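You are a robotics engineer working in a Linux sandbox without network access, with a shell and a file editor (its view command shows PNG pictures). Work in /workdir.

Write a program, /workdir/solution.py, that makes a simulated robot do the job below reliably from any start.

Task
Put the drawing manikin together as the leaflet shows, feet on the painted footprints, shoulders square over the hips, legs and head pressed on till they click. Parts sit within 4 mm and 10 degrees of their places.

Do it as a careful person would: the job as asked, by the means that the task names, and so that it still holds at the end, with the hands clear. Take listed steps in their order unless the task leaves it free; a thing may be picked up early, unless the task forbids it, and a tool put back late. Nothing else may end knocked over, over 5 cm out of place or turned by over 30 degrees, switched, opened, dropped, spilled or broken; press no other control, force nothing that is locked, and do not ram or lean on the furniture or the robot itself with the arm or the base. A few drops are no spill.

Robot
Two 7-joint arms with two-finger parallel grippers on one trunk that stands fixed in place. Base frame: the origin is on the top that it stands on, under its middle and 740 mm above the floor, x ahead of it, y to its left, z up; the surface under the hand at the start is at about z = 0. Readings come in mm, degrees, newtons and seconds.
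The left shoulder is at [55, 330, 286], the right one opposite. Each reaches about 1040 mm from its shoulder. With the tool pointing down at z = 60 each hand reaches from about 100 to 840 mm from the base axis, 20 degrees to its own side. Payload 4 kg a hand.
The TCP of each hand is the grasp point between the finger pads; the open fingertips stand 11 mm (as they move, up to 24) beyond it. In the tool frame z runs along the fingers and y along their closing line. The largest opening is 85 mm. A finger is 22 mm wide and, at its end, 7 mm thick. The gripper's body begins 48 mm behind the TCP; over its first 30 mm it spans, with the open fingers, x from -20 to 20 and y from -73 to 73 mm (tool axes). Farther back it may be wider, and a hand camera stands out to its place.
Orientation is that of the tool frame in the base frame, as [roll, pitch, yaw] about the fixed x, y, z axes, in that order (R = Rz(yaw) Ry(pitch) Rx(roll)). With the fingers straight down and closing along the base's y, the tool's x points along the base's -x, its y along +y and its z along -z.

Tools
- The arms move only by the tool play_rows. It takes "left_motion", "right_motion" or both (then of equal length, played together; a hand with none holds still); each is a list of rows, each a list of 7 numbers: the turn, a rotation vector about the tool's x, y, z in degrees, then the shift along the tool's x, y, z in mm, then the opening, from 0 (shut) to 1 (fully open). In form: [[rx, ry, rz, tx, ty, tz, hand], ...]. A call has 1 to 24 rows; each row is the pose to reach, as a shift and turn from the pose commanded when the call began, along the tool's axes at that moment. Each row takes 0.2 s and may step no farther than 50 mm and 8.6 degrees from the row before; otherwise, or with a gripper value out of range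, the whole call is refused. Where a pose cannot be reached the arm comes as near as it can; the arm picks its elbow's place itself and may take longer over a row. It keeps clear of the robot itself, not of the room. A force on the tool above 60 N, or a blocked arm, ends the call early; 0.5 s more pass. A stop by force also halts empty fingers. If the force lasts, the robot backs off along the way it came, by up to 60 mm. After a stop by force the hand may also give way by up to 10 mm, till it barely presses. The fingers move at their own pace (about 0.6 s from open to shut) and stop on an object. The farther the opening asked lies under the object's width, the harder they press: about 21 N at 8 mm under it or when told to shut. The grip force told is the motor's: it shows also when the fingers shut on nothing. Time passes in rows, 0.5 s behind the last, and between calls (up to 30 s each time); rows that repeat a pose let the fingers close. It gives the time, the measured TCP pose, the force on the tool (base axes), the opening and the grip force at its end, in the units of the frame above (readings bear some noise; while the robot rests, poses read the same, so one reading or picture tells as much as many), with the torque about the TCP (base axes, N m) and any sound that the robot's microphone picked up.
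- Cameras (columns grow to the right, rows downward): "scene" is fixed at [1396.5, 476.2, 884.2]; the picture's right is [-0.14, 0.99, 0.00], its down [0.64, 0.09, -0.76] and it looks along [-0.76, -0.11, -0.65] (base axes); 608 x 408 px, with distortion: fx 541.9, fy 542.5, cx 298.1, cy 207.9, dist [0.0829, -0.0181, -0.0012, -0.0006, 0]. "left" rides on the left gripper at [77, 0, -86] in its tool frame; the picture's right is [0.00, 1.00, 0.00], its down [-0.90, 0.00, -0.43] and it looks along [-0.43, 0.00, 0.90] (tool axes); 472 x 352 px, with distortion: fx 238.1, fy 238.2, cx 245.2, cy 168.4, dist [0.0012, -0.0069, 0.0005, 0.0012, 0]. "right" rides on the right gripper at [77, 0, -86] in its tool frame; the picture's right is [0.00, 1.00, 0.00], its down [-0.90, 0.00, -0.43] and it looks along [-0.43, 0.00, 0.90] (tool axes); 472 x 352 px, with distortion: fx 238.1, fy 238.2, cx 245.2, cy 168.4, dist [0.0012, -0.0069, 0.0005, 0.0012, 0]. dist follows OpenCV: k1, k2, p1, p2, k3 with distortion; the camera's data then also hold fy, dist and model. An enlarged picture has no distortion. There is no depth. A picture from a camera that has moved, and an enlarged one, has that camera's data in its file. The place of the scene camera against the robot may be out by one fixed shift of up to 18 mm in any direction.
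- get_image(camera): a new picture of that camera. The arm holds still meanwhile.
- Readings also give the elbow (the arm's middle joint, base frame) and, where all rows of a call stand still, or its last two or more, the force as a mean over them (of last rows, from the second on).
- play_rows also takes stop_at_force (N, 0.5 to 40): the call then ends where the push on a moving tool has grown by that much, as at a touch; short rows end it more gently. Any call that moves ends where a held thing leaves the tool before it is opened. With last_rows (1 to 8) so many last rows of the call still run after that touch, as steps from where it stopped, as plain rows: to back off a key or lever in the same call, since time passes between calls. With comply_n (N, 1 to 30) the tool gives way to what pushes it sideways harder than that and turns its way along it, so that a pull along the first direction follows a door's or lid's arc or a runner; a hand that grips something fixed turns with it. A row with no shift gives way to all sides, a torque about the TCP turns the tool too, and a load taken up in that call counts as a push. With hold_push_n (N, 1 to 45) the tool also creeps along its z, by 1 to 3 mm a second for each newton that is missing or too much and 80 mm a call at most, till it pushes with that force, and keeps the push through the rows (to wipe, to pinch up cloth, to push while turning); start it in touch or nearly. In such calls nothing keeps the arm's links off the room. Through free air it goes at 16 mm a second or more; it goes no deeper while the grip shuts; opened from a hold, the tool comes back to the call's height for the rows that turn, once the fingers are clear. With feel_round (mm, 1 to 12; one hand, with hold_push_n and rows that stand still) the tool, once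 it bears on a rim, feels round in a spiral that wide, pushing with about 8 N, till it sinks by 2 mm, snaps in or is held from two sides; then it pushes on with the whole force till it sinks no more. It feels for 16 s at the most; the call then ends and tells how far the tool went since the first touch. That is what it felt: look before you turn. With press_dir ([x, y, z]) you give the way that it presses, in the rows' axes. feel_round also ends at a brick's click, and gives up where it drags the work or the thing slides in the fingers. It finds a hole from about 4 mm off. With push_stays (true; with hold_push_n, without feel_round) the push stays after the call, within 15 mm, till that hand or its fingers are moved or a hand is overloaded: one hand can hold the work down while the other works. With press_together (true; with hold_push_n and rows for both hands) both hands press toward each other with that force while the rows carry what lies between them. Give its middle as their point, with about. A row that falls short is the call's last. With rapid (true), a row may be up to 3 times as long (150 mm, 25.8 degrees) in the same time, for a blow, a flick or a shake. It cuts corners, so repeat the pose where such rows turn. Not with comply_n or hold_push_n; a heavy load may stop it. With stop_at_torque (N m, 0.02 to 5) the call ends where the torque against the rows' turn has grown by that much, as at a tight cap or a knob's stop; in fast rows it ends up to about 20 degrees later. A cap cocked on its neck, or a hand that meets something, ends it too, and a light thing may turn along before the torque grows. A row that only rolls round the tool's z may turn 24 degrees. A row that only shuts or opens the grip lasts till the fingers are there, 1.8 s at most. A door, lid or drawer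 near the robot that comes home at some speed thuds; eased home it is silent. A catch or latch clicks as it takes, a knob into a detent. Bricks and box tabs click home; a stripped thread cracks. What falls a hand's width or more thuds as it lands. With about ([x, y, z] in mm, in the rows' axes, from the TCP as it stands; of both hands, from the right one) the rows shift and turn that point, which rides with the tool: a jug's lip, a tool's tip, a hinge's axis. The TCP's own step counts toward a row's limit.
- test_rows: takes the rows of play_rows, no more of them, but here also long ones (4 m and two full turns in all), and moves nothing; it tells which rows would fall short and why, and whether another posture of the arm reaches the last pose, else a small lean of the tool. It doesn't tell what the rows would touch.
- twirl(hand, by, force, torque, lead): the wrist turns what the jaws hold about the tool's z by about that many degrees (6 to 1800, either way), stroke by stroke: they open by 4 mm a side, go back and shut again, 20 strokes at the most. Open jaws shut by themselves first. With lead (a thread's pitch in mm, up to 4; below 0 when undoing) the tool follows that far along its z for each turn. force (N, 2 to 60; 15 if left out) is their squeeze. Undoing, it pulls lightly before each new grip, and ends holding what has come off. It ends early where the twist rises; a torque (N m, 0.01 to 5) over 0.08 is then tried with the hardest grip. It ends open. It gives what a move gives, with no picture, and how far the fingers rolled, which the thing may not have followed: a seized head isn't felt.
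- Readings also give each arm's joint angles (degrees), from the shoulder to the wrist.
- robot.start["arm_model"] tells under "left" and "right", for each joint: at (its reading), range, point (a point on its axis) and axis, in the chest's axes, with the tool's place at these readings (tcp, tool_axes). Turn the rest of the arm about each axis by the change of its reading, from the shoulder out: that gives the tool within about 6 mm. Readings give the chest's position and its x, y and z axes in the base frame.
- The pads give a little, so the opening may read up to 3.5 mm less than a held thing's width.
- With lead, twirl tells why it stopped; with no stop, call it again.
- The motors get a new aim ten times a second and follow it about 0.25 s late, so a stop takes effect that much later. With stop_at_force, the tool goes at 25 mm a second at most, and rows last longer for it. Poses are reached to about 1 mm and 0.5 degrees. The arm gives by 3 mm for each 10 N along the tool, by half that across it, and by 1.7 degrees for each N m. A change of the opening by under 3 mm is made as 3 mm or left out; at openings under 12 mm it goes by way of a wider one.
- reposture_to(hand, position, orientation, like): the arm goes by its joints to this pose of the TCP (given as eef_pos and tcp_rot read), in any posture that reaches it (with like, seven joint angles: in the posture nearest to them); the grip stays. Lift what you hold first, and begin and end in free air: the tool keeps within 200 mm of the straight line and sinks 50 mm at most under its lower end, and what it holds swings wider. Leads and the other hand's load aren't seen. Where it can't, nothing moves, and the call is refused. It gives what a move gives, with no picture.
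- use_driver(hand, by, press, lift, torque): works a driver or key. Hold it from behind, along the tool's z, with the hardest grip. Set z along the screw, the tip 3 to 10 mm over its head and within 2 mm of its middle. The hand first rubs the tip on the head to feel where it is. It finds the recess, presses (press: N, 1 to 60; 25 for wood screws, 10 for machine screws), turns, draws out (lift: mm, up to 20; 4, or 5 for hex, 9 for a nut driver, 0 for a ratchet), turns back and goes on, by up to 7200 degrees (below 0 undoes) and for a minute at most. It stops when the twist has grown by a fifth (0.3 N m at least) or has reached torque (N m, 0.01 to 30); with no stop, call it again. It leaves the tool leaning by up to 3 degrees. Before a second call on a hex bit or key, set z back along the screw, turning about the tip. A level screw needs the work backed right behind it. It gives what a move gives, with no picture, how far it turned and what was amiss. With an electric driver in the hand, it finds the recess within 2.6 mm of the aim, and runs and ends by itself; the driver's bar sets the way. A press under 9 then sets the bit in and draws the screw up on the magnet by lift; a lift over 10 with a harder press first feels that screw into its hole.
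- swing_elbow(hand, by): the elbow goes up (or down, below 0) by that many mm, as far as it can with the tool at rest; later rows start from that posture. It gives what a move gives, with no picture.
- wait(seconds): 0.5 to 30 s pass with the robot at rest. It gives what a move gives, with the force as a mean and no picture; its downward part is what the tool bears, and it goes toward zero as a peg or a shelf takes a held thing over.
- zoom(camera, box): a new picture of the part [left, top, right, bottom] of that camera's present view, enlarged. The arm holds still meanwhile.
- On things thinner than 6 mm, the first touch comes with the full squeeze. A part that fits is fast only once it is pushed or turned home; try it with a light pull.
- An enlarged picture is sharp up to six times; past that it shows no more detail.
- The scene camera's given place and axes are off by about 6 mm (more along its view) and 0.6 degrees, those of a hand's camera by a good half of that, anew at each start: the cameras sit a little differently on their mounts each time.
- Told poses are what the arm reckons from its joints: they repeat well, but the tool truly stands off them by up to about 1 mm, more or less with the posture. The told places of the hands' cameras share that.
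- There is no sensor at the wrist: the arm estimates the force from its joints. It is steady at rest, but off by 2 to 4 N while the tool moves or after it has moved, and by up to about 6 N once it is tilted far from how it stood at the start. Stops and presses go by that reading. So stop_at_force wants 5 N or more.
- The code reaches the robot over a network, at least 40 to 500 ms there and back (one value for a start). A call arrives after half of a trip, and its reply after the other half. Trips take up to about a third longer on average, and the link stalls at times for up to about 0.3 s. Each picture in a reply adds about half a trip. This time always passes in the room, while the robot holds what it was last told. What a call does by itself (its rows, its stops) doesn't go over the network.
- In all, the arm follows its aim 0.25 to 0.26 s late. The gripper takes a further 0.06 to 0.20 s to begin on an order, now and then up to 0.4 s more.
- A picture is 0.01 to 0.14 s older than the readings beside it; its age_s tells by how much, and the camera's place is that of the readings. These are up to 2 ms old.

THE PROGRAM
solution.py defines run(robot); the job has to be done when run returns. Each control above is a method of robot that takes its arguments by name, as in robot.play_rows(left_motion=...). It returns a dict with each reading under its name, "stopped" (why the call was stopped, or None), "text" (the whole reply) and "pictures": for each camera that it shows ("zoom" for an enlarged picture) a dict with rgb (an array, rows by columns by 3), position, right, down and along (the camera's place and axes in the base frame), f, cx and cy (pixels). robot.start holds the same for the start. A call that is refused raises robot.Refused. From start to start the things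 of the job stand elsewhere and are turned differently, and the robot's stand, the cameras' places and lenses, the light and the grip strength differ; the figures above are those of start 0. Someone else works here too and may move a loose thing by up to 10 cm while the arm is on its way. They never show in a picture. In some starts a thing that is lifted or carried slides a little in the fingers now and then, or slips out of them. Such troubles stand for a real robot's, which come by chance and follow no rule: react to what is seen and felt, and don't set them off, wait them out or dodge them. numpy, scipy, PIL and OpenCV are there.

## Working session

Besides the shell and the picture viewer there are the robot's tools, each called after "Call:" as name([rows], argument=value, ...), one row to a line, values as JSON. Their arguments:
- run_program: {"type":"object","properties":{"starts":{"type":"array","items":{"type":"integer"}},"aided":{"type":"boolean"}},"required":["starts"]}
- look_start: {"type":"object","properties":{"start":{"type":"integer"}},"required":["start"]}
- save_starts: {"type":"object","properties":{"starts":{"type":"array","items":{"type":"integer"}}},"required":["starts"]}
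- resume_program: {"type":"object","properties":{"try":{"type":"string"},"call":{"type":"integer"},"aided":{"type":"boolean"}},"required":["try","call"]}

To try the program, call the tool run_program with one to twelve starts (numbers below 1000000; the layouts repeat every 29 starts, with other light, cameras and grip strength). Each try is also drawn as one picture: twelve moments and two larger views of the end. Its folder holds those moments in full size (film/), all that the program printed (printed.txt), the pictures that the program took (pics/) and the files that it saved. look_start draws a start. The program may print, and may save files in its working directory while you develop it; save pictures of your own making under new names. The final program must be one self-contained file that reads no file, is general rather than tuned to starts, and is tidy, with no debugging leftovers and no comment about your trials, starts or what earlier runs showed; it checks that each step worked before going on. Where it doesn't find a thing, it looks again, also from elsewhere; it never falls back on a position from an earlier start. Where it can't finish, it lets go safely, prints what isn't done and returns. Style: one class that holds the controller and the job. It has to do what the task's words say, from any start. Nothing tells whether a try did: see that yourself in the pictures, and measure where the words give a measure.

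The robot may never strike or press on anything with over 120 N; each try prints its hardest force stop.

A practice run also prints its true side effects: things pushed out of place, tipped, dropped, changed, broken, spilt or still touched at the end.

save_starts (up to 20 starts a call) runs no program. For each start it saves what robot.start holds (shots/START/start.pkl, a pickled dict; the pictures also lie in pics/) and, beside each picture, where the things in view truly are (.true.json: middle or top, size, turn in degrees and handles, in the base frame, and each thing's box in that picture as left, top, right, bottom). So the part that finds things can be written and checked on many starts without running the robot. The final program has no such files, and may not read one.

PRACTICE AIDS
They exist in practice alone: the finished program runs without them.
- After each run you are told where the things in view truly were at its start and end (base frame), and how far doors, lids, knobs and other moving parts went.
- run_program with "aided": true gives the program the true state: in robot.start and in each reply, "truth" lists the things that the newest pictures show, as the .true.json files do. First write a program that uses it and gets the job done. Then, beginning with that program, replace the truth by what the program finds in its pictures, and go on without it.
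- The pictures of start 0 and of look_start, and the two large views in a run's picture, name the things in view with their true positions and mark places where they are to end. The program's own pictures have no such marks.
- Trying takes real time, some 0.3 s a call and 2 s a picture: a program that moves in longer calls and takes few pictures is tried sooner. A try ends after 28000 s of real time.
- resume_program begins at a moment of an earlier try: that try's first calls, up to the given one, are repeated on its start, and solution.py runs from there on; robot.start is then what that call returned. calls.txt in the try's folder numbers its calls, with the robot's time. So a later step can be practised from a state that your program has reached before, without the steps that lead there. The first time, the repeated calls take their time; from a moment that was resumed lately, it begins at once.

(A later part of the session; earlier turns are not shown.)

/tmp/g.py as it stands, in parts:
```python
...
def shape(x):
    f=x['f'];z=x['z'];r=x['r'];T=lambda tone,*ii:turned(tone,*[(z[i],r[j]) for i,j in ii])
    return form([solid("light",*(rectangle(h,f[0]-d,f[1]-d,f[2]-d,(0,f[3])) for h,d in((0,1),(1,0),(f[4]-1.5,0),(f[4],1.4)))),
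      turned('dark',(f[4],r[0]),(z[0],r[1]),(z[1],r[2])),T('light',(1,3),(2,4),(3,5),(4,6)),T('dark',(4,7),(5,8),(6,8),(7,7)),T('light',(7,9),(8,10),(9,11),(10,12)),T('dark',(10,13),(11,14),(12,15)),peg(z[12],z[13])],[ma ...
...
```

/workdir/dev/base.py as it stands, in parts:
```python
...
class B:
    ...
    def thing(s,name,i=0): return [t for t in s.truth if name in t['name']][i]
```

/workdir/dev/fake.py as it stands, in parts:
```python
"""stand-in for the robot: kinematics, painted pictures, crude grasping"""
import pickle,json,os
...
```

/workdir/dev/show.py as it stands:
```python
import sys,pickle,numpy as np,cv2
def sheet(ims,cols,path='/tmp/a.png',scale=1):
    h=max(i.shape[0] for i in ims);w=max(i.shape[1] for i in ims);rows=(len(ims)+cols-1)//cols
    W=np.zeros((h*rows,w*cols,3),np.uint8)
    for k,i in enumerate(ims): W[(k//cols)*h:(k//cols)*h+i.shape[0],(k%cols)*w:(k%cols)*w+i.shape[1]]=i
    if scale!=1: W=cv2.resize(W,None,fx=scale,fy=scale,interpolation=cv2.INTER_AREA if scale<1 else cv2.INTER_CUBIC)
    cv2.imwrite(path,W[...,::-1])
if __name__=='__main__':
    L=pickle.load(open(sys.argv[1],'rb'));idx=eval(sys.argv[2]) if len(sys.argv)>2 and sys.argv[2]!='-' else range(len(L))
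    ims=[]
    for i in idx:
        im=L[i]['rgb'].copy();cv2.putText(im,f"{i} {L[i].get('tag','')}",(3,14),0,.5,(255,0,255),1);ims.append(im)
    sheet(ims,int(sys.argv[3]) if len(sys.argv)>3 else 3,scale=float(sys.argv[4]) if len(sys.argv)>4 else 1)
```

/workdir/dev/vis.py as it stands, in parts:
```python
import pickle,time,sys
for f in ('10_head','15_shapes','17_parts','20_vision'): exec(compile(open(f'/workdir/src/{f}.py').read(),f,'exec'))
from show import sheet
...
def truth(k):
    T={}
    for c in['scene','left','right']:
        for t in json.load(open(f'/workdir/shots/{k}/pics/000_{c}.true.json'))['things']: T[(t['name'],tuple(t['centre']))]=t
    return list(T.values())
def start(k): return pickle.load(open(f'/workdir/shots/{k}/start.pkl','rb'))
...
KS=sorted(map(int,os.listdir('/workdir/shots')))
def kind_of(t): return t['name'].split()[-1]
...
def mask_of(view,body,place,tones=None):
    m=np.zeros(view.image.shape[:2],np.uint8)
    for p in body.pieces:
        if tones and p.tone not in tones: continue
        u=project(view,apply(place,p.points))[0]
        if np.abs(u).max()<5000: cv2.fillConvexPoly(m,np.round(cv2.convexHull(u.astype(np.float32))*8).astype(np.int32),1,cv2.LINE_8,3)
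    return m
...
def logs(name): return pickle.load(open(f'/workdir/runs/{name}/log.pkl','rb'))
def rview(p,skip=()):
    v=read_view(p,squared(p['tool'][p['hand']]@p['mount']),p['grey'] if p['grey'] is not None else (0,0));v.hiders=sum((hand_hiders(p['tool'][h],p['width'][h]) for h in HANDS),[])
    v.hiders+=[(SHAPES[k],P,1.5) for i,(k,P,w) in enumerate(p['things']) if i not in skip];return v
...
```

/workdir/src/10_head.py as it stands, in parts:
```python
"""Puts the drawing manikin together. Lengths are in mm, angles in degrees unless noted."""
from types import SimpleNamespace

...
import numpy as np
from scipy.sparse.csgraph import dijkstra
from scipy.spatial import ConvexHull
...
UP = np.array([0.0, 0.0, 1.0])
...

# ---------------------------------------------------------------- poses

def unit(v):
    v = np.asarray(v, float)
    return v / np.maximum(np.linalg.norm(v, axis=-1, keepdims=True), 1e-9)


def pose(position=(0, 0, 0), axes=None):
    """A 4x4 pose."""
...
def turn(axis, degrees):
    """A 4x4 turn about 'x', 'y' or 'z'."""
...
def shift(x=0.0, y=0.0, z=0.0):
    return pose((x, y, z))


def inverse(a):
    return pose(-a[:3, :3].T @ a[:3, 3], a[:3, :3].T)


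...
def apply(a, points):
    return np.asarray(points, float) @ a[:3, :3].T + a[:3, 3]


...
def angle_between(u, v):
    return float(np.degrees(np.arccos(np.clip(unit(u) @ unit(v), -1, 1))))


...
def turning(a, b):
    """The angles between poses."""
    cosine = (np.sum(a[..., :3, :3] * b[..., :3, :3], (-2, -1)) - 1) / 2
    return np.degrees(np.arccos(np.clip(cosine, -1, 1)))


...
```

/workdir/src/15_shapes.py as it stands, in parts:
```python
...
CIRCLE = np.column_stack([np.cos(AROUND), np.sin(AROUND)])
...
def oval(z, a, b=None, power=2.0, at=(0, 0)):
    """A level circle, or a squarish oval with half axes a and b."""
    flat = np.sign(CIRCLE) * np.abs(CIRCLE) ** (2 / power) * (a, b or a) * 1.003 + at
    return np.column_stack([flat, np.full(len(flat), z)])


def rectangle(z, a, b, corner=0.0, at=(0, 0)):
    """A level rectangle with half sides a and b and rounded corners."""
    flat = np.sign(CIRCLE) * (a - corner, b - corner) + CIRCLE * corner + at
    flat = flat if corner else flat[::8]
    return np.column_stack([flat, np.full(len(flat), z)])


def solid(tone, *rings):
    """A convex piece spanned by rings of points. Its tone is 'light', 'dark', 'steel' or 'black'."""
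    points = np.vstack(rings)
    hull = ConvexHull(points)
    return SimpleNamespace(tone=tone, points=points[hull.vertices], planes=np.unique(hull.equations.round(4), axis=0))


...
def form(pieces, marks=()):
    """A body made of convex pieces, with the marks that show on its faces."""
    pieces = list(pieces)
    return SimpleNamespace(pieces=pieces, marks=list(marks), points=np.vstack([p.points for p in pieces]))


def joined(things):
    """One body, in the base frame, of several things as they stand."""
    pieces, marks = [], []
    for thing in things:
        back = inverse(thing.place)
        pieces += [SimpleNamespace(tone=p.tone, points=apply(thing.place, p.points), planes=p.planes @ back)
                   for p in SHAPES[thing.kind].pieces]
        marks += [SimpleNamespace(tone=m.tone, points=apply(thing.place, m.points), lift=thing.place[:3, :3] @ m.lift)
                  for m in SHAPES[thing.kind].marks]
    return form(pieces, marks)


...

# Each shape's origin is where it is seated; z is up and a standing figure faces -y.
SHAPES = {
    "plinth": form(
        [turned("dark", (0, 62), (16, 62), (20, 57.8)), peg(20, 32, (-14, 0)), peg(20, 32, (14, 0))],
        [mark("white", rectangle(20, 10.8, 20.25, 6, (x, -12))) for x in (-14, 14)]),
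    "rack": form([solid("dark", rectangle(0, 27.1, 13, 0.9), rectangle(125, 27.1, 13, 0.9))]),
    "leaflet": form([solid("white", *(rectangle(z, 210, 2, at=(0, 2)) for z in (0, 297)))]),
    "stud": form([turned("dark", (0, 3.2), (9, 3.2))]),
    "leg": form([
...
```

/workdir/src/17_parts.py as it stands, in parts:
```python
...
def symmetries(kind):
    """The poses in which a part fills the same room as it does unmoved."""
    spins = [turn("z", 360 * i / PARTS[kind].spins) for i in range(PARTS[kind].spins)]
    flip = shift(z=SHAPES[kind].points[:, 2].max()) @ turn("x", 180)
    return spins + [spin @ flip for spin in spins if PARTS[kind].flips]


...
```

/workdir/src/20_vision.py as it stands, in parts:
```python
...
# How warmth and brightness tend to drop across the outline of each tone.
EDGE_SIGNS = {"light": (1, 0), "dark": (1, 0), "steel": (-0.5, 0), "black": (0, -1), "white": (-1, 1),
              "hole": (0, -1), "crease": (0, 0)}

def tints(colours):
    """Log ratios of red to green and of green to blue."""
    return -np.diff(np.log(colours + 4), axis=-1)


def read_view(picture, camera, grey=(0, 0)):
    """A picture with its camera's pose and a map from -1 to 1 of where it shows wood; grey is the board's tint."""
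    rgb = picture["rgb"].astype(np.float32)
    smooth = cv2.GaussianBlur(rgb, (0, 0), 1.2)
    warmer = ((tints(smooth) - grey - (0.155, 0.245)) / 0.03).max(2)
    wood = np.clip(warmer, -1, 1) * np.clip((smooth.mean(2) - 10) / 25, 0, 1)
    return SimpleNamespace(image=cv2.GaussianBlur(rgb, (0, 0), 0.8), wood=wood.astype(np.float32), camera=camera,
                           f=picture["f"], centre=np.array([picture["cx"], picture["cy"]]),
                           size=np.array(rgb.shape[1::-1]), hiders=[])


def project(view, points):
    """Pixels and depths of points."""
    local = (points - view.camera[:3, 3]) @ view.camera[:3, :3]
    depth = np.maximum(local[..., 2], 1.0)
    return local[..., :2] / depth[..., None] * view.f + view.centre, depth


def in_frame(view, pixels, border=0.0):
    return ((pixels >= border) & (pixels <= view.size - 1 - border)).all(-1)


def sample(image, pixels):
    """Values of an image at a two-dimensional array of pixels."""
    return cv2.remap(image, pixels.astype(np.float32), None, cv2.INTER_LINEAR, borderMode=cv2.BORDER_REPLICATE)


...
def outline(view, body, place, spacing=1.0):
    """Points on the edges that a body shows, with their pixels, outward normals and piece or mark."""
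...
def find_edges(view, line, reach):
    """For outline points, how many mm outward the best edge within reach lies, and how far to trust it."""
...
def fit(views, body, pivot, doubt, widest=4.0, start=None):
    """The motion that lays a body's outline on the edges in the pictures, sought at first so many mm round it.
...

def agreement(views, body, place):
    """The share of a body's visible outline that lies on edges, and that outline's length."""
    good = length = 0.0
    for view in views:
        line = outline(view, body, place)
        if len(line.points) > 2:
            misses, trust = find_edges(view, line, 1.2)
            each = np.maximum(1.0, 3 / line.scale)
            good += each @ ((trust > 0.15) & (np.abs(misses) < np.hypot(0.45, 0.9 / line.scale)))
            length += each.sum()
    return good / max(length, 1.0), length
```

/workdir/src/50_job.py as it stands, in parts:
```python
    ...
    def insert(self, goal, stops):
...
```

View /tmp/a.png

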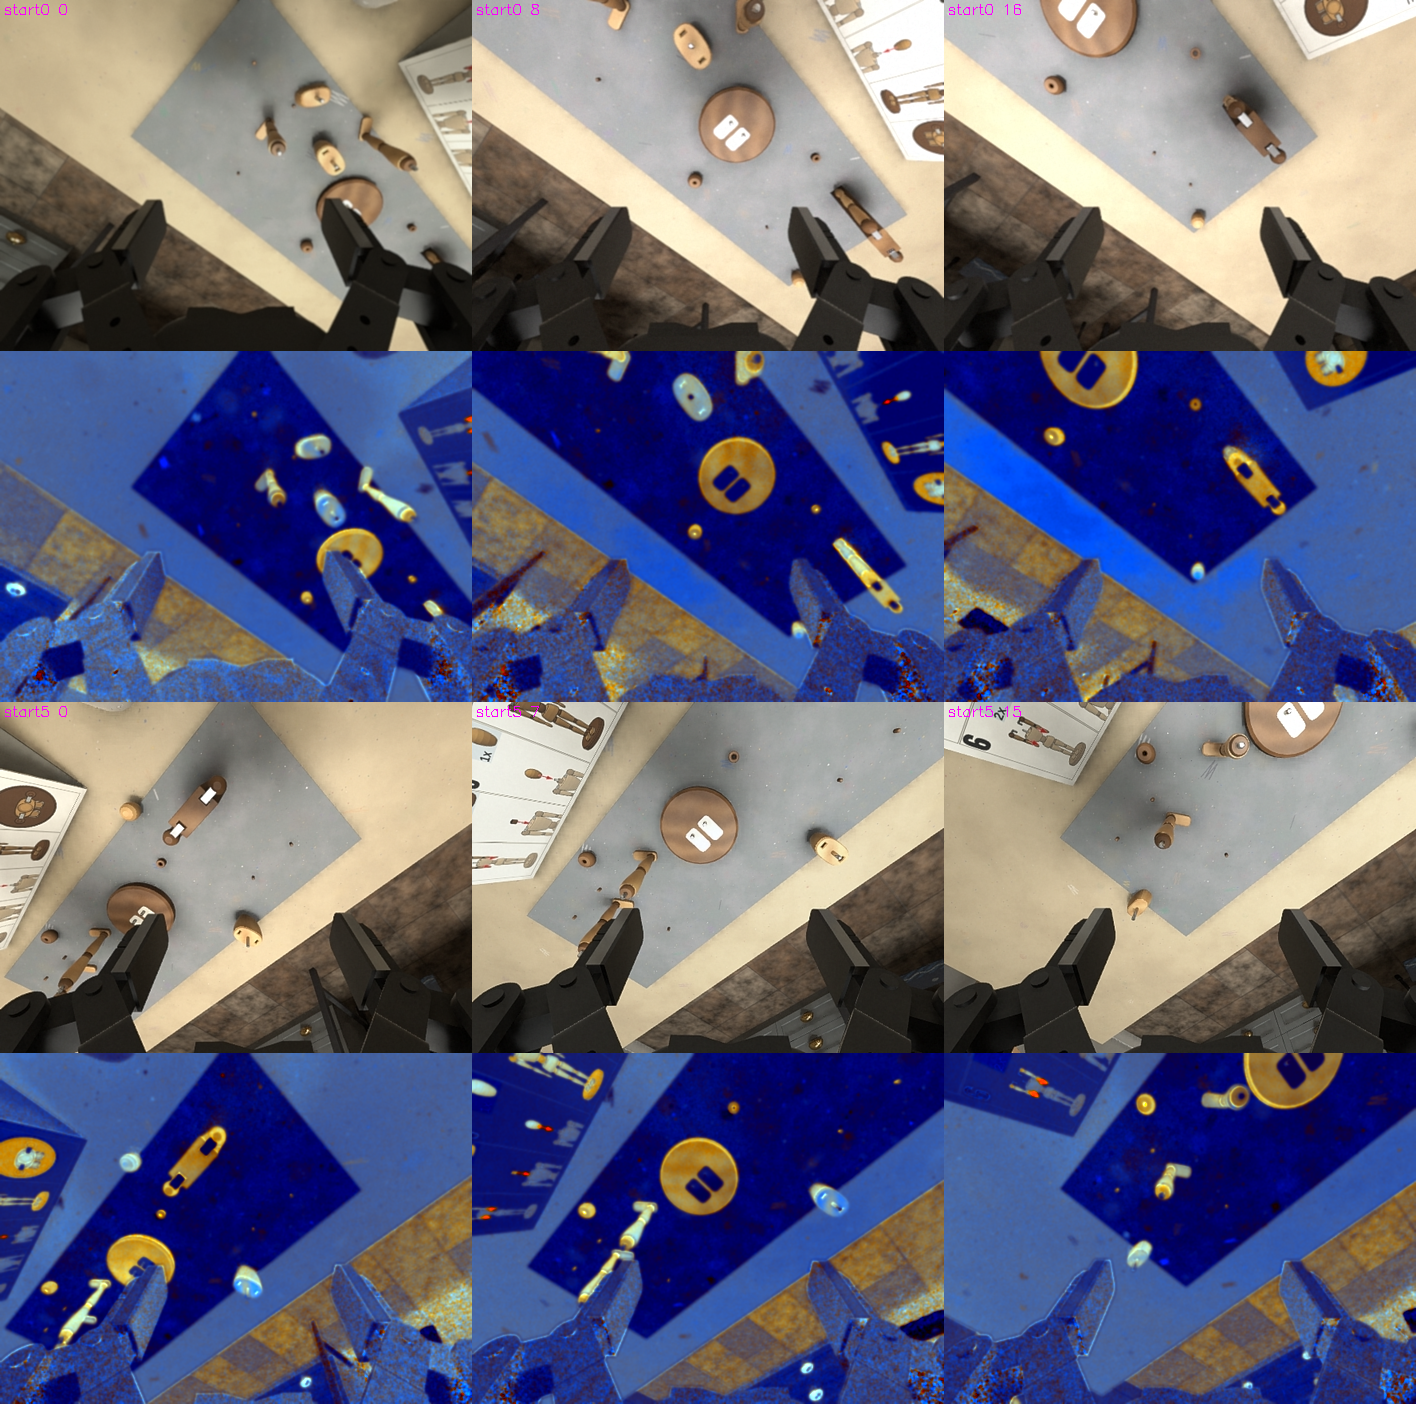

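```bash
cd /workdir; cat > /tmp/b.py <<'E'
import sys;sys.path.insert(0,'/workdir/dev')
from vis import *
D={}
for name in('012_start0','012_start5','012_start22','012_start18'):
    L=logs(name)
    for n,p in enumerate(L):
        if p['tag'] not in('survey','pick','seat','insert'): continue
        g=p['grey'] if p['grey'] is not None else L[n+1]['grey'];v=rview(p);img=v.image
        er=lambda m,k=7:cv2.erode(m,np.ones((k,k)))>0
        hid=np.zeros(img.shape[:2],np.uint8)
        for b,P,_ in v.hiders[:4]: hid|=mask_of(v,b,P)
        allm=hid.copy();light=hid*0;dark=hid*0
        for k,P,w in p['things']:
            if (apply(inverse(v.camera),apply(P,SHAPES[k].points))[:,2]<10).any(): continue
            allm|=mask_of(v,SHAPES[k],P)
            if k!='leaflet' and p['f']>500: light|=mask_of(v,SHAPES[k],P,['light']);dark|=mask_of(v,SHAPES[k],P,['dark']);hid|=mask_of(v,SHAPES[k],P,['steel'])
        hid=cv2.dilate(hid,np.ones((15,15)))
        yy,xx=np.mgrid[:img.shape[0],:img.shape[1]];ray=np.dstack([(xx-v.centre[0])/v.f,(yy-v.centre[1])/v.f,xx*0+1])@v.camera[:3,:3].T
        G=apply(inverse(p['board']),v.camera[:3,3]-ray*v.camera[2,3]/ray[...,2:]);free=er(1-allm,25)
        board=free&(abs(G[...,0])<360)&(abs(G[...,1])<130);table=free&((abs(G[...,0])>400)|(abs(G[...,1])>170))&(G[...,1]>-240)&(G[...,1]<160)&(abs(G[...,0])<480)
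        for key,m in(('board',board),('table',table),('light',er(light&~dark&~hid&1,11)),('dark',er(dark&~light&~hid&1,11))):
            D.setdefault((name[4:]+p['hand'][0],key),[]).append(img[m][::11])
pickle.dump(D,open('/tmp/D.pkl','wb'))
edges=[20,50,80,120,160,190,210,225,238,248,256]
for (cam,key),v in D.items():
    v=np.vstack(v);g=np.median(tints(np.vstack(D[cam,'board'])),0);t=(tints(v)-g)*100;out=[]
    for a,b in zip(edges,edges[1:]):
        m=(v[:,0]>=a)&(v[:,0]<b);out.append('%3d/%-3d'%tuple(np.median(t[m],0)) if m.sum()>60 else '   -   ')
    print(f'{cam:9s}{key:6s}',' '.join(out))
E
python3 /tmp/b.py
```

```text
start0r  board    8/11    2/3     0/1     0/0     0/0     9/5      -       -       -       -   
start0r  table     -       -       -     10/20   10/18    9/17    9/17    7/16     -       -   
start0r  light     -     33/51   27/40   27/40   24/39   22/36   22/33   14/26   16/27   11/24 
start0r  dark    29/30   31/34   33/37   31/35   25/27   25/28     -       -       -       -   
start0l  board    5/7     2/1     0/1     0/0     0/0     0/0     0/0     7/4    11/6      -   
start0l  table     -       -       -       -       -       -       -      8/17    8/17    5/16 
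start0l  light   35/54   29/44   27/40   26/38   24/37   22/34   22/32   21/31   20/30    9/25 
start0l  dark    35/41   32/35   28/27   26/23   23/22   22/23   23/23   23/24    2/2     0/0  
start5l  board     -      3/3     0/1     0/0     0/0     0/0     7/4      -       -       -   
start5l  table     -       -       -       -     10/19   10/17    9/17    9/16    9/16    2/16 
start5l  light     -       -     26/36   27/41   26/41   25/42   24/41   24/40     -      8/30 
start5l  dark      -     27/25     -     25/23   23/22   23/25     -       -       -       -   
start5r  board    2/5     1/2     0/1     0/0     0/0     0/0     8/5      -       -       -   
start5r  table     -     15/27   12/20   11/19   10/19    9/17    9/17    8/16    8/15    6/16 
start5r  light   29/45   28/43   28/40   27/36   24/34   22/32   22/31   21/29   14/26   18/27 
start5r  dark    35/41   33/38   26/24   24/22   21/20   21/20   21/20    4/3      -      1/-1 
start22r board     -       -      0/0     0/0     0/0      -       -       -       -       -   
start22r table     -       -       -     11/20   10/17   10/17   10/17    9/17    9/17     -   
start22r light     -       -     27/35   27/38   23/32     -       -     24/36     -       -   
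start22r dark      -     30/32   34/39   33/37   21/19   21/21     -       -       -       -   
start22l board    4/7     3/3     0/0     0/0     0/0     0/0     5/3     9/6      -       -   
start22l table     -       -     12/20   11/19   10/18   10/17   10/17    9/17    8/16    5/16 
start22l light     -     41/58   27/36   28/39   26/40   23/36   23/35   23/38   20/29    9/27 
start22l dark    35/32   27/26   33/38   25/23   23/22   22/21   21/20     -       -     -1/4  
start18l board     -      2/1     0/0     0/0     0/0     8/0      -       -       -       -   
start18l table     -       -       -     10/19   10/17   10/17    9/16    9/16     -       -   
start18l light     -       -       -     29/43   25/41   24/40   23/38   22/36     -       -   
start18l dark    31/27   27/24   26/24   25/21   23/22   22/22     -       -       -       -   
start18r board    5/4     1/1     0/0     0/0     0/0     1/0      -       -       -       -   
start18r table     -       -     12/20     -     10/17   10/17    8/16    8/16    8/16    7/15 
start18r light   32/50   30/43   28/40   27/39   23/36   22/34   20/30   18/29   11/25   12/27 
start18r dark    33/36   31/32   27/24   24/22   22/21   21/18    2/5     2/5     1/4     2/6  
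```

```bash
cd /workdir; cat > /tmp/b.py <<'E'
import sys;sys.path.insert(0,'/workdir/dev')
from vis import *
R=[]
for k in KS:
    S=start(k)
    for h in HANDS:
        im=S['pictures'][h]['rgb'];R.append(((im[...,1]>250).mean(),np.percentile(im[...,1],85),k,h))
R.sort(reverse=True);print([(round(a,2),int(b),k,h[0]) for a,b,k,h in R[:10]]);R2=sorted(R,key=lambda r:r[1]);print([(int(b),k,h[0]) for a,b,k,h in R2[:6]])
ims=[]
for a,b,k,h in R[:6]+R2[:3]:
    im=start(k)['pictures'][h]['rgb'].copy();cv2.putText(im,f'{k} {h}',(3,14),0,.5,(255,0,255),1);ims.append(im)
sheet(ims,3,scale=.8)
E
python3 /tmp/b.py
```

```text
[(np.float64(0.1), 227, 77, 'r'), (np.float64(0.09), 239, 58, 'r'), (np.float64(0.08), 217, 0, 'l'), (np.float64(0.07), 223, 70, 'r'), (np.float64(0.06), 217, 28, 'r'), (np.float64(0.05), 219, 39, 'r'), (np.float64(0.05), 212, 24, 'l'), (np.float64(0.04), 205, 25, 'l'), (np.float64(0.04), 204, 9, 'l'), (np.float64(0.04), 206, 28, 'l')]
[(119, 14, 'l'), (150, 26, 'r'), (150, 26, 'l'), (152, 6, 'l'), (153, 11, 'l'), (154, 11, 'r')]
```

View /tmp/a.png

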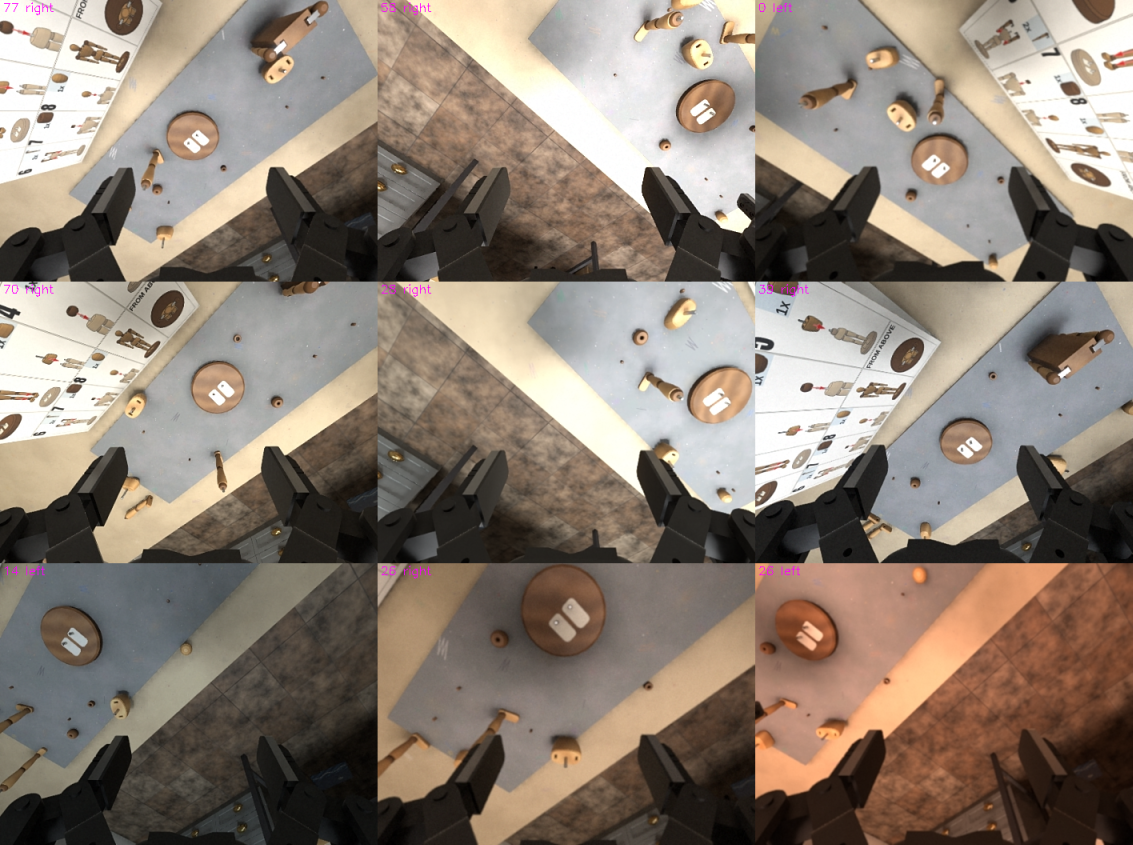

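```bash
cd /workdir; cat > /tmp/b.py <<'E'
import sys;sys.path.insert(0,'/workdir/dev')
from vis import *
ims=[]
for name,n in(('012_start0',48),('012_start18',53),('012_start18',55),('012_start18',61),('012_start0',47),('012_start18',48)):
    p=logs(name)[n];H=[i for i,t in enumerate(p['things']) if t[2]=='held'] or [i for i,t in enumerate(p['things']) if t[0]=='chest'];i=H[0];k,P,_=p['things'][i];v=rview(p,[i]);T=p['tool'][p['hand']]
    body=joined([SimpleNamespace(kind=k,place=P)]);t0=time.time();m=fit([v],body,pose(P[:3,3],T[:3,:3]),(2,.4,.7,1,3,3),3);print(k,agreement([v],body,m),round(time.time()-t0,2))
    l=outline(v,body,m);mi,tr=find_edges(v,l,1.2);im=(255*(v.image/255)**.7).astype(np.uint8)
    for u,a,b,s in zip(l.pixels,mi,tr,l.scale):
        c=(0,0,255) if b<=.15 else (0,200,0) if abs(a)<np.hypot(.45,.9/s) else (255,0,0)
        cv2.circle(im,tuple(np.round(u*8).astype(int)),10,c,-1,cv2.LINE_8,3)
    ims.append(im)
sheet(ims,3,scale=1.1)
E
python3 /tmp/b.py
```

```text
chest (np.float64(0.4045307443365696), np.float64(309.0)) 0.08
arm (np.float64(0.452991452991453), np.float64(234.0)) 0.08
arm (np.float64(0.5713127001679328), np.float64(204.71643785412536)) 0.07
arm (np.float64(0.6230518541018406), np.float64(230.59292313181714)) 0.09
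chest (np.float64(0.8486486486486486), np.float64(370.0)) 0.08
chest (np.float64(1.0), np.float64(14.0)) 0.06
```

View /tmp/a.png

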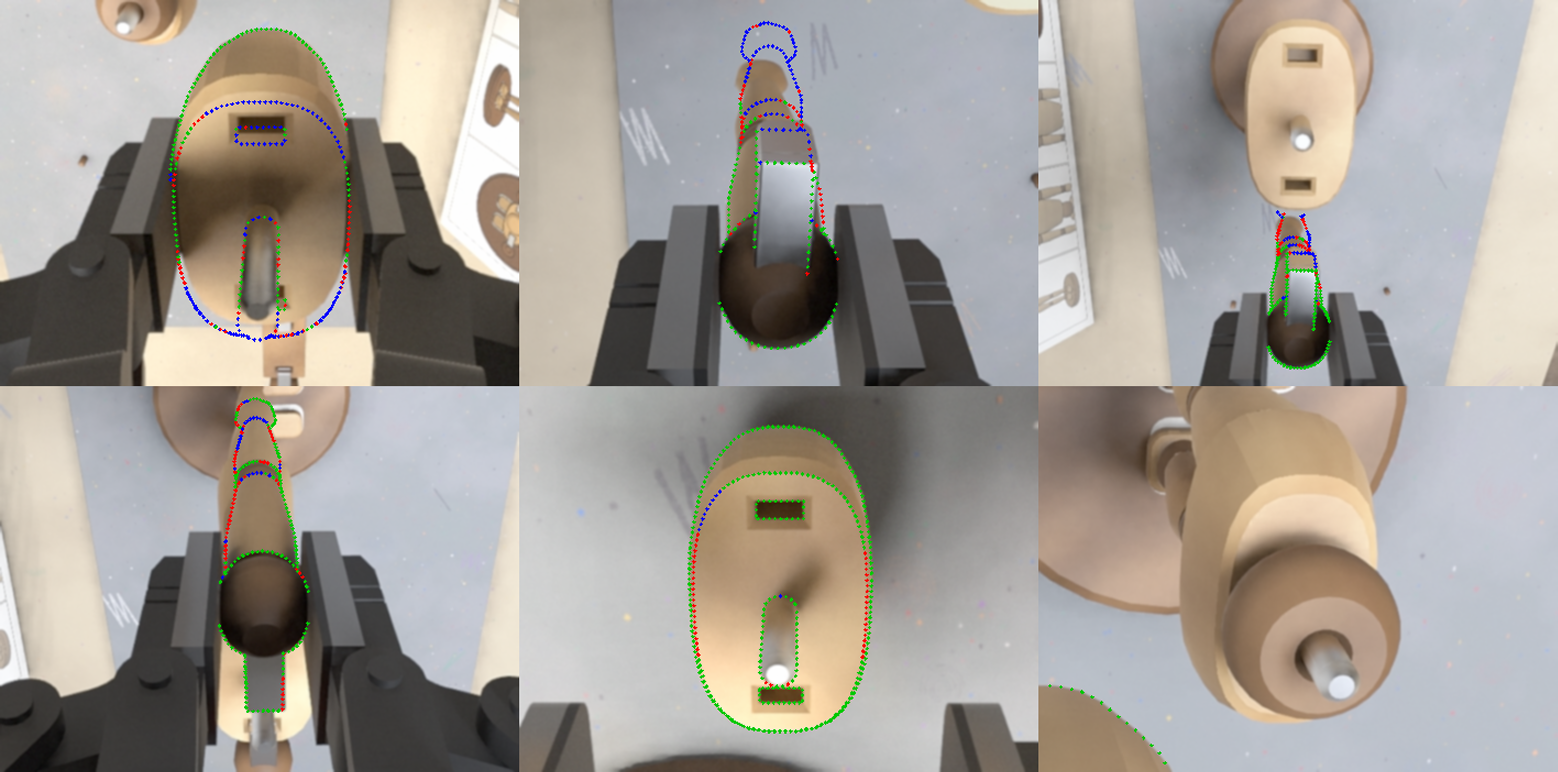

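```bash
cd /workdir
python3 - <<'E'
s=open('src/20_vision.py').read()
a=s.index('def read_view');b=s.index('def project')
s=s[:a]+'''def read_view(picture, camera):
    """A picture with its camera's pose; hiders and load will list what stands in the way."""
    image = cv2.GaussianBlur(picture["rgb"].astype(np.float32), (0, 0), 0.8)
    return SimpleNamespace(image=image, camera=camera, f=picture["f"], centre=np.array([picture["cx"], picture["cy"]]),
                           size=np.array(image.shape[1::-1]), hiders=[], load=[])


def changed(thing, **fields):
    return SimpleNamespace(**{**vars(thing), **fields})


def shrunk(view, factor):
    image = cv2.resize(view.image, None, fx=factor, fy=factor, interpolation=cv2.INTER_AREA)
    return changed(view, image=image, f=view.f * factor, centre=(view.centre + 0.5) * factor - 0.5,
                   size=np.array(image.shape[1::-1]))


'''+s[b:]
s=s.replace('''def in_frame(''','''def on_level(view, pixels, height):
    """The points at a height that show at some pixels."""
    rays = (pixels - view.centre) / view.f @ view.camera[:3, :2].T + view.camera[:3, 2]
    return view.camera[:3, 3] + rays * (height - view.camera[2, 3]) / np.minimum(rays[..., 2:], -0.05)


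def in_frame(''')
a=s.index('def agreement')
s=s[:a]+'''def agreement(views, body, place):
    """The least share of a body's outline that lies on edges, over the views that show enough of it."""
    shares = []
    for view in views:
        line = outline(view, body, place)
        each = np.maximum(1.0, 3 / line.scale)
        if each.sum() > 25:
            misses, trust = find_edges(view, line, 1.2)
            shares.append(each @ ((trust > 0.15) & (np.abs(misses) < np.hypot(0.45, 0.9 / line.scale))) / each.sum())
    return min(shares, default=0.0)


def best_fit(views, body, pivot, doubt, reach):
    """As fit, but tried anew from all round the result while that agrees poorly. Also tells the agreement."""
    nudges = [pivot @ pose(n[:3], Rotation.from_rotvec(n[3:], degrees=True).as_matrix()) @ inverse(pivot)
              for n in np.vstack([np.diag(doubt), -np.diag(doubt)]) * 1.5 if np.abs(n).max() > 3.5]
    best, starts = (np.eye(4), -1.0), [np.eye(4)]
    while best[1] < 0.8 and starts:
        fits = [fit(views, body, pivot, doubt, reach, start) for start in starts]
        moved, share = max(((m, agreement(views, body, m)) for m in fits), key=lambda pair: pair[1])
        if share < best[1] + 0.04:
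            break
        best, starts = (moved, share), [moved @ nudge for nudge in nudges]
    return best
'''
open('src/20_vision.py','w').write(s)

s=open('src/15_shapes.py').read()
s=s.replace('''    "leaflet": form([solid("white", *(rectangle(z, 210, 2, at=(0, 2)) for z in (0, 297)))]),
''','''    "board": form([solid("grey", rectangle(0, 380, 150), rectangle(10, 380, 150))]),
    "leaflet": form([solid("white", *(apply(LEAFLET_LEAN, rectangle(z, 210, 2, at=(0, 2))) for z in (0, 297)))]),
''')
s=s.replace('''# Each shape's origin''','''LEAFLET_LEAN = turn("x", -26)
PLINTH_ON_BOARD, RACK_ON_BOARD = shift(0, 30, 10), shift(250, 80, 10)
TABLE = rectangle(0, 885, 390, at=(0, 130))

# Each shape's origin''')
s=s.replace('''    return SimpleNamespace(tone=tone, points=points[hull.vertices], planes=np.unique(hull.equations.round(4), axis=0))''','''    return SimpleNamespace(tone=tone, points=points[hull.vertices], planes=np.unique(hull.equations.round(4), axis=0),
                           volume=hull.volume)''')
s=s.replace('''    pieces = list(pieces)
    return SimpleNamespace(pieces=pieces, marks=list(marks), points=np.vstack([p.points for p in pieces]))''','''    centre = np.average([p.points.mean(0) for p in pieces], 0, [p.volume for p in pieces])
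    return SimpleNamespace(pieces=pieces, marks=list(marks), points=np.vstack([p.points for p in pieces]), centre=centre)''')
s=s.replace('''SimpleNamespace(tone=p.tone, points=apply(thing.place, p.points), planes=p.planes @ back)''','''changed(p, points=apply(thing.place, p.points), planes=p.planes @ back)''')
s=s.replace('''SimpleNamespace(tone=m.tone, points=apply(thing.place, m.points), lift=thing.place[:3, :3] @ m.lift)''','''changed(m, points=apply(thing.place, m.points), lift=thing.place[:3, :3] @ m.lift)''')
s=s.replace("""Its tone is 'light', 'dark', 'steel' or 'black'.""","""Its tone is a key of EDGE_SIGNS.""")
open('src/15_shapes.py','w').write(s)
s=open('src/20_vision.py').read()
ch='''def changed(thing, **fields):
    return SimpleNamespace(**{**vars(thing), **fields})


'''
s=s.replace(ch,'').replace('"white": (-1, 1),\n              "hole"','"white": (-1, 1),\n              "grey": (-1, 0), "hole"')
open('src/20_vision.py','w').write(s)
s=open('src/10_head.py').read()
s=s.replace('''# ---------------------------------------------------------------- poses
''','''def changed(thing, **fields):
    """A copy of a record with some fields set anew."""
    return SimpleNamespace(**{**vars(thing), **fields})


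# ---------------------------------------------------------------- poses
''').replace("from scipy.sparse.csgraph","from scipy.optimize import linprog\nfrom scipy.sparse.csgraph")
open('src/10_head.py','w').write(s)
E
cat > src/25_detect.py <<'E'


# ---------------------------------------------------------------- finding things

def paint(view, points, canvas, value=1):
    """Fills on a canvas what a convex set of points covers."""
    local = apply(inverse(view.camera), points)
    front, back = local[local[:, 2] > 10], local[local[:, 2] <= 10]
    if len(front):
        share = (front[:, None, 2:] - 10) / (front[:, None, 2:] - back[:, 2:])
        local = np.vstack([front, (front[:, None] + share * (back - front[:, None])).reshape(-1, 3)])
        pixels = (local[:, :2] / local[:, 2:] * view.f + view.centre).astype(np.float32)
        cv2.fillConvexPoly(canvas, np.round(8 * cv2.convexHull(pixels)).astype(np.int32), value, cv2.LINE_8, 3)
    return canvas


def blank(view):
    return np.zeros(view.size[::-1], np.uint8)


def silhouette(view, body, place):
    """A canvas with 1 where a body shows light wood, 2 for dark wood and 3 for anything else."""
    canvas, eye = blank(view), apply(inverse(place), view.camera[:3, 3])
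    for piece in sorted(body.pieces, key=lambda p: -np.linalg.norm(p.points.mean(0) - eye)):
        paint(view, apply(place, piece.points), canvas, {"light": 1, "dark": 2}.get(piece.tone, 3))
    return canvas


def disc(radius):
    size = 2 * int(round(radius)) + 1
    return cv2.getStructuringElement(cv2.MORPH_ELLIPSE, (size, size))


def uncovered(view):
    """Where no hider shows in a view."""
    covered = blank(view)
    for body, place, grow in view.hiders:
        distance = np.linalg.norm(apply(place, body.centre) - view.camera[:3, 3])
        covered |= cv2.dilate(silhouette(view, body, place), disc(min(2 * grow * view.f / distance, 20)))
    return covered == 0


def border_pairs(corners, gap, warmer, brighter=0.0, spacing=40.0):
    """Pairs of points just inside and outside a flat outline, and how the inner one should differ."""
    found, middle = [], corners.mean(0)
    for a, b in zip(corners, np.roll(corners, -1, 0)):
        count, along = int(np.linalg.norm(b - a) / spacing) + 1, unit(b - a)
        inward = gap * unit(middle - a - along * (along @ (middle - a)))
        found += [(*(p + inward), *(p - inward), warmer, brighter)
                  for p in a + (np.arange(count)[:, None] + 0.5) / count * (b - a)]
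    return np.array(found)


def board_pairs(gap):
    """Pairs of points that tell the grey board from the table, and the plinth and the rack from the board."""
    pairs = [border_pairs(rectangle(10, 380, 150), gap, -1),
             border_pairs(apply(PLINTH_ON_BOARD, oval(15, 61)[::2]), gap, 1, -0.3)]
    on_rack = [apply(RACK_ON_BOARD, [(0, 0, z), (x, y, z)]) for z in (40, 70, 100) for x, y in CIRCLE[::8] * (45 + gap)]
    return np.vstack(pairs + [(*inner, *outer, 1, -0.3) for inner, outer in on_rack])


def leaflet_pairs(gap):
    return border_pairs(apply(LEAFLET_LEAN, [(-210, 0, 0), (210, 0, 0), (210, 0, 297), (-210, 0, 297)]), gap, -1, 0.5, 25)


def best_stand(views, pairs, around, spans, steps):
    """The pose, shifted and turned on the level from a given one, at which pairs of points differ as they should."""
    xs, ys, yaws = (np.arange(-span, span + 0.01, step) for span, step in zip(spans, steps))
    shifts = np.stack(np.meshgrid(xs, ys, [0]), -1).reshape(-1, 1, 3) @ around[:3, :3].T
    scores = np.zeros((len(yaws), len(shifts)))
    for view in views:
        logs = np.log(view.image + 10)
        looks = np.dstack([logs[..., 0] - logs[..., 2], logs.mean(2)])
        looks[~uncovered(view)] = np.nan
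        looks[[0, -1]] = looks[:, [0, -1]] = np.nan
        for score, yaw in zip(scores, yaws):
            inner, outer = (sample(looks, project(view, apply(around @ turn("z", yaw), points) + shifts)[0])
                            for points in (pairs[:, :3], pairs[:, 3:6]))
            score += np.nansum(np.tanh(((inner - outer) * pairs[:, 6:]).sum(2) / 0.12), 1)
    i, j = np.unravel_index(scores.argmax(), scores.shape)
    return pose(shifts[j, 0]) @ around @ turn("z", yaws[i])


def board_top(view, board):
    """Where a view looks at the inner part of the board."""
    return paint(view, apply(board, rectangle(10, 373, 143)), blank(view)) > 0


def wood_maps(view, board, grey):
    """How surely each pixel shows light and dark wood (1) or bare table or board (-1); grey is the board's tint."""
    tint = tints(view.image) - grey
    limit = np.where(board_top(view, board)[..., None], (0.11, 0.14), (0.155, 0.245))
    limit = limit * (170 / np.clip(view.image[..., 1:2], 40, None)) ** 0.35
    wood = np.clip(((tint - limit) / 0.03).max(2), -1, 1)
    wood *= np.clip((view.image.mean(2) - 10) / 20, 0, 1) * np.clip((254 - view.image[..., 1]) / 6, 0, 1)
    wood *= uncovered(view) * paint(view, apply(board, TABLE), blank(view))
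    light = np.clip((tint @ (-1.2, 1) + 0.015) / 0.06, 0, 1)
    return np.dstack([np.minimum(wood, wood * share) for share in (light, 1 - light)]).astype(np.float32)


def wood_patches(view, maps):
    """The patches of wood, largest first, each with its mask, its area and its corners on the ground."""
    scale = view.f / project(view, on_level(view, view.size / 2, 20))[1]
    wood = cv2.morphologyEx((maps.sum(2) > 0.3).astype(np.uint8), cv2.MORPH_OPEN, disc(1.4 * scale))
    count, labels, stats, middles = cv2.connectedComponentsWithStats(cv2.dilate(wood, disc(1.5 * scale)))
    patches = []
    for i in range(1, count):
        mask, middle = (labels == i) & (wood > 0), on_level(view, middles[i], 20)
        corners = stats[i, :2] + stats[i, 2:4] * np.array([(0, 0), (0, 1), (1, 0), (1, 1)])
        patches.append(SimpleNamespace(mask=mask, pixel=middles[i], middle=middle, corners=on_level(view, corners, 20),
                                       area=mask.sum() * (project(view, middle)[1] / view.f) ** 2))
    return sorted((patch for patch in patches if patch.area > 16), key=lambda patch: -patch.area)


def slide(view, maps, body, place, reach):
    """Shifts a body on the level, by up to so many pixels, to where it covers most wood.

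    Tells its pose, the wood that it covers and its size, both in pixels."""
    canvas = silhouette(view, body, place)
    x, y, width, height = cv2.boundingRect(canvas)
    if not width:
        return place, 0.0, 1.0
    template = (canvas[y:y + height, x:x + width, None] == (1, 2)).astype(np.float32)
    window = cv2.copyMakeBorder(maps, *[reach] * 4, cv2.BORDER_CONSTANT)[y:y + height + 2 * reach, x:x + width + 2 * reach]
    _, most, _, at = cv2.minMaxLoc(cv2.matchTemplate(window, template, cv2.TM_CCORR))
    centre = apply(place, body.centre)
    moved = on_level(view, project(view, centre)[0] + at - reach, centre[2])
    return pose(moved - centre) @ place, most, max(template.sum(), 1.0)


@cache
def rest_poses(kind):
    """The poses, round its centre, in which a part can rest on a level top, with the height of its centre."""
    body = SHAPES[kind]
    planes = ConvexHull(body.points - body.centre).equations
    downs, heights = planes[:, :3], -planes[:, 3]
    steady = np.flatnonzero(((downs * heights[:, None]) @ downs.T - heights).max(1) < 0.05)
    poses = []
    for i in steady[np.argsort(heights[steady])]:
        if all(angle_between(same[:3, :3] @ downs[i], -other[2, :3]) > 25 for other in poses for same in symmetries(kind)):
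            axes = Rotation.align_vectors([-UP], [downs[i]])[0].as_matrix()
            poses.append(pose((0, 0, heights[i]), axes) @ pose(-body.centre))
    turned_poses = []
    for rest in poses:
        for place in (turn("z", yaw) @ rest for yaw in range(0, 360, 15)):
            if all(difference(kind, place, other) > 11 for other in turned_poses[-24:]):
                turned_poses.append(place)
    return turned_poses


def difference(kind, a, b):
    """The angle between two poses of a part, as far as it shows."""
    if PARTS[kind].spins > 2:
        angle = angle_between(a[:3, 2], b[:3, 2])
        return min(angle, 180 - angle) if PARTS[kind].flips else angle
    return turning(a @ np.array(symmetries(kind)), b).min()


def settled(body, place, ground):
    """Where a body comes to rest when it is let down; ground gives the heights under points."""
    for _ in range(4):
        points, centre = apply(place, body.points), apply(place, body.centre)
        arms = points - centre
        lifts = np.column_stack([np.ones(len(arms)), arms[:, 1], -arms[:, 0]])
        step = linprog((1, 0, 0), -lifts, points[:, 2] - ground(points), bounds=[(None, None)] + [(-0.1, 0.1)] * 2).x
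        place = pose(centre + step[0] * UP, Rotation.from_rotvec((*step[1:], 0)).as_matrix()) @ pose(-centre) @ place
    return place
E
sed -i 's/^from types import SimpleNamespace/from functools import cache\nfrom types import SimpleNamespace/' src/10_head.py
sed -i "s/('10_head','15_shapes','17_parts','20_vision')/('10_head','15_shapes','17_parts','20_vision','25_detect')/; s/,p\['grey'\] if p\['grey'\] is not None else (0,0))/)/" dev/vis.py
cat > /tmp/b.py <<'E'
import sys;sys.path.insert(0,'/workdir/dev')
from vis import *
for k in PARTS:
    t0=time.time();R=rest_poses(k);ups=[]
    for P in R:
        if not any(np.allclose(P[2],u[0]) for u in ups): ups.append([P[2],0])
        for u in ups: u[1]+=np.allclose(P[2],u[0])
    print(k,SHAPES[k].centre,len(R),round(time.time()-t0,1),[(u[:3].round(2).tolist(),n) for u,n in ups])
for k in range(29):
    for t in truth(k):
        if kind_of(t) in PARTS and kind_of(t)!='arm' and t['tilt']>3: print(k,kind_of(t),t['tilt'],t['foot_top_z'],t['size'],end=' | ')
E
python3 /tmp/b.py
```

```text
leg [-0.   -1.68 68.12] 192 0.2 [([-1.0, 0.0, 0.03], 24), ([1.0, 0.0, 0.03], 24), ([0.0, -1.0, 0.02], 24), ([-0.56, -0.83, 0.01], 24), ([0.56, -0.83, 0.01], 24), ([0.0, 0.98, -0.18], 24), ([0.0, 0.0, 1.0], 24), ([-0.0, 0.0, -1.0], 24)]
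hips [-0.    0.   16.44] 96 0.1 [([0.0, 0.98, -0.18], 24), ([0.0, 0.0, 1.0], 12), ([0.95, 0.0, -0.32], 24), ([0.89, 0.0, 0.46], 24), ([-0.0, 0.0, -1.0], 12)]
ball [-0.  0. 10.] 49 0.9 [([0.0, 0.0, 1.0], 1), ([0.44, 0.66, 0.61], 24), ([0.7, 0.7, 0.11], 24)]
chest [-0.    0.   27.12] 120 0.1 [([0.0, -1.0, 0.09], 24), ([-0.95, 0.0, 0.3], 24), ([0.0, 0.0, 1.0], 12), ([0.55, 0.0, 0.83], 24), ([-0.67, 0.0, -0.74], 24), ([-0.0, 0.0, -1.0], 12)]
arm [ 19.92   0.   -37.49] 240 0.2 [([0.26, 0.96, 0.03], 24), ([0.26, -0.96, 0.03], 24), ([-0.83, -0.56, 0.04], 24), ([-0.83, 0.56, 0.04], 24), ([-1.0, 0.0, 0.04], 24), ([-0.2, 0.98, 0.03], 24), ([-0.2, -0.98, 0.03], 24), ([0.98, 0.0, 0.18], 24), ([0.15, -0.06, -0.99], 24), ([0.0, 0.0, 1.0], 24)]
neck [-0.  0.  6.] 13 0.1 [([0.0, 0.0, 1.0], 1), ([0.38, 0.92, 0.0], 12)]
head [-0.    0.   19.57] 38 0.2 [([0.91, -0.38, 0.14], 24), ([0.4, 0.27, -0.88], 12), ([-0.0, 0.0, -1.0], 1), ([0.0, 0.0, 1.0], 1)]
1 neck 90 [-1.0, 16.0] [15.0, 15.0, 12.0] | 2 leg 89 [-2.0, 43.0] [23.0, 42.0, 139.0] | 3 ball 180 [0.0, 20.0] [28.0, 28.0, 20.0] | 6 ball 180 [0.0, 20.0] [28.0, 28.0, 20.0] | 8 ball 23 [-4.0, 30.0] [28.0, 28.0, 20.0] | 8 neck 90 [-1.0, 16.0] [15.0, 15.0, 12.0] | 10 chest 85 [-4.0, 38.0] [57.0, 34.0, 73.0] | 10 leg 88 [-3.0, 24.0] [23.0, 42.0, 139.0] | 10 leg 88 [-3.0, 24.0] [23.0, 42.0, 139.0] | 11 ball 180 [0.0, 20.0] [28.0, 28.0, 20.0] | 11 leg 89 [-2.0, 43.0] [23.0, 42.0, 139.0] | 12 hips 24 [-3.0, 79.0] [54.0, 32.0, 62.0] | 12 leg 89 [-2.0, 43.0] [23.0, 42.0, 139.0] | 13 hips 24 [-2.0, 72.0] [54.0, 32.0, 62.0] | 13 leg 88 [-3.0, 24.0] [23.0, 42.0, 139.0] | 16 ball 180 [0.0, 20.0] [28.0, 28.0, 20.0] | 16 leg 89 [-2.0, 42.0] [23.0, 42.0, 139.0] | 20 hips 32 [-3.0, 74.0] [54.0, 32.0, 62.0] | 23 leg 88 [-3.0, 24.0] [23.0, 42.0, 139.0] | 24 leg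 89 [-3.0, 21.0] [23.0, 42.0, 139.0] | 25 leg 89 [-3.0, 23.0] [23.0, 42.0, 139.0] | 
```

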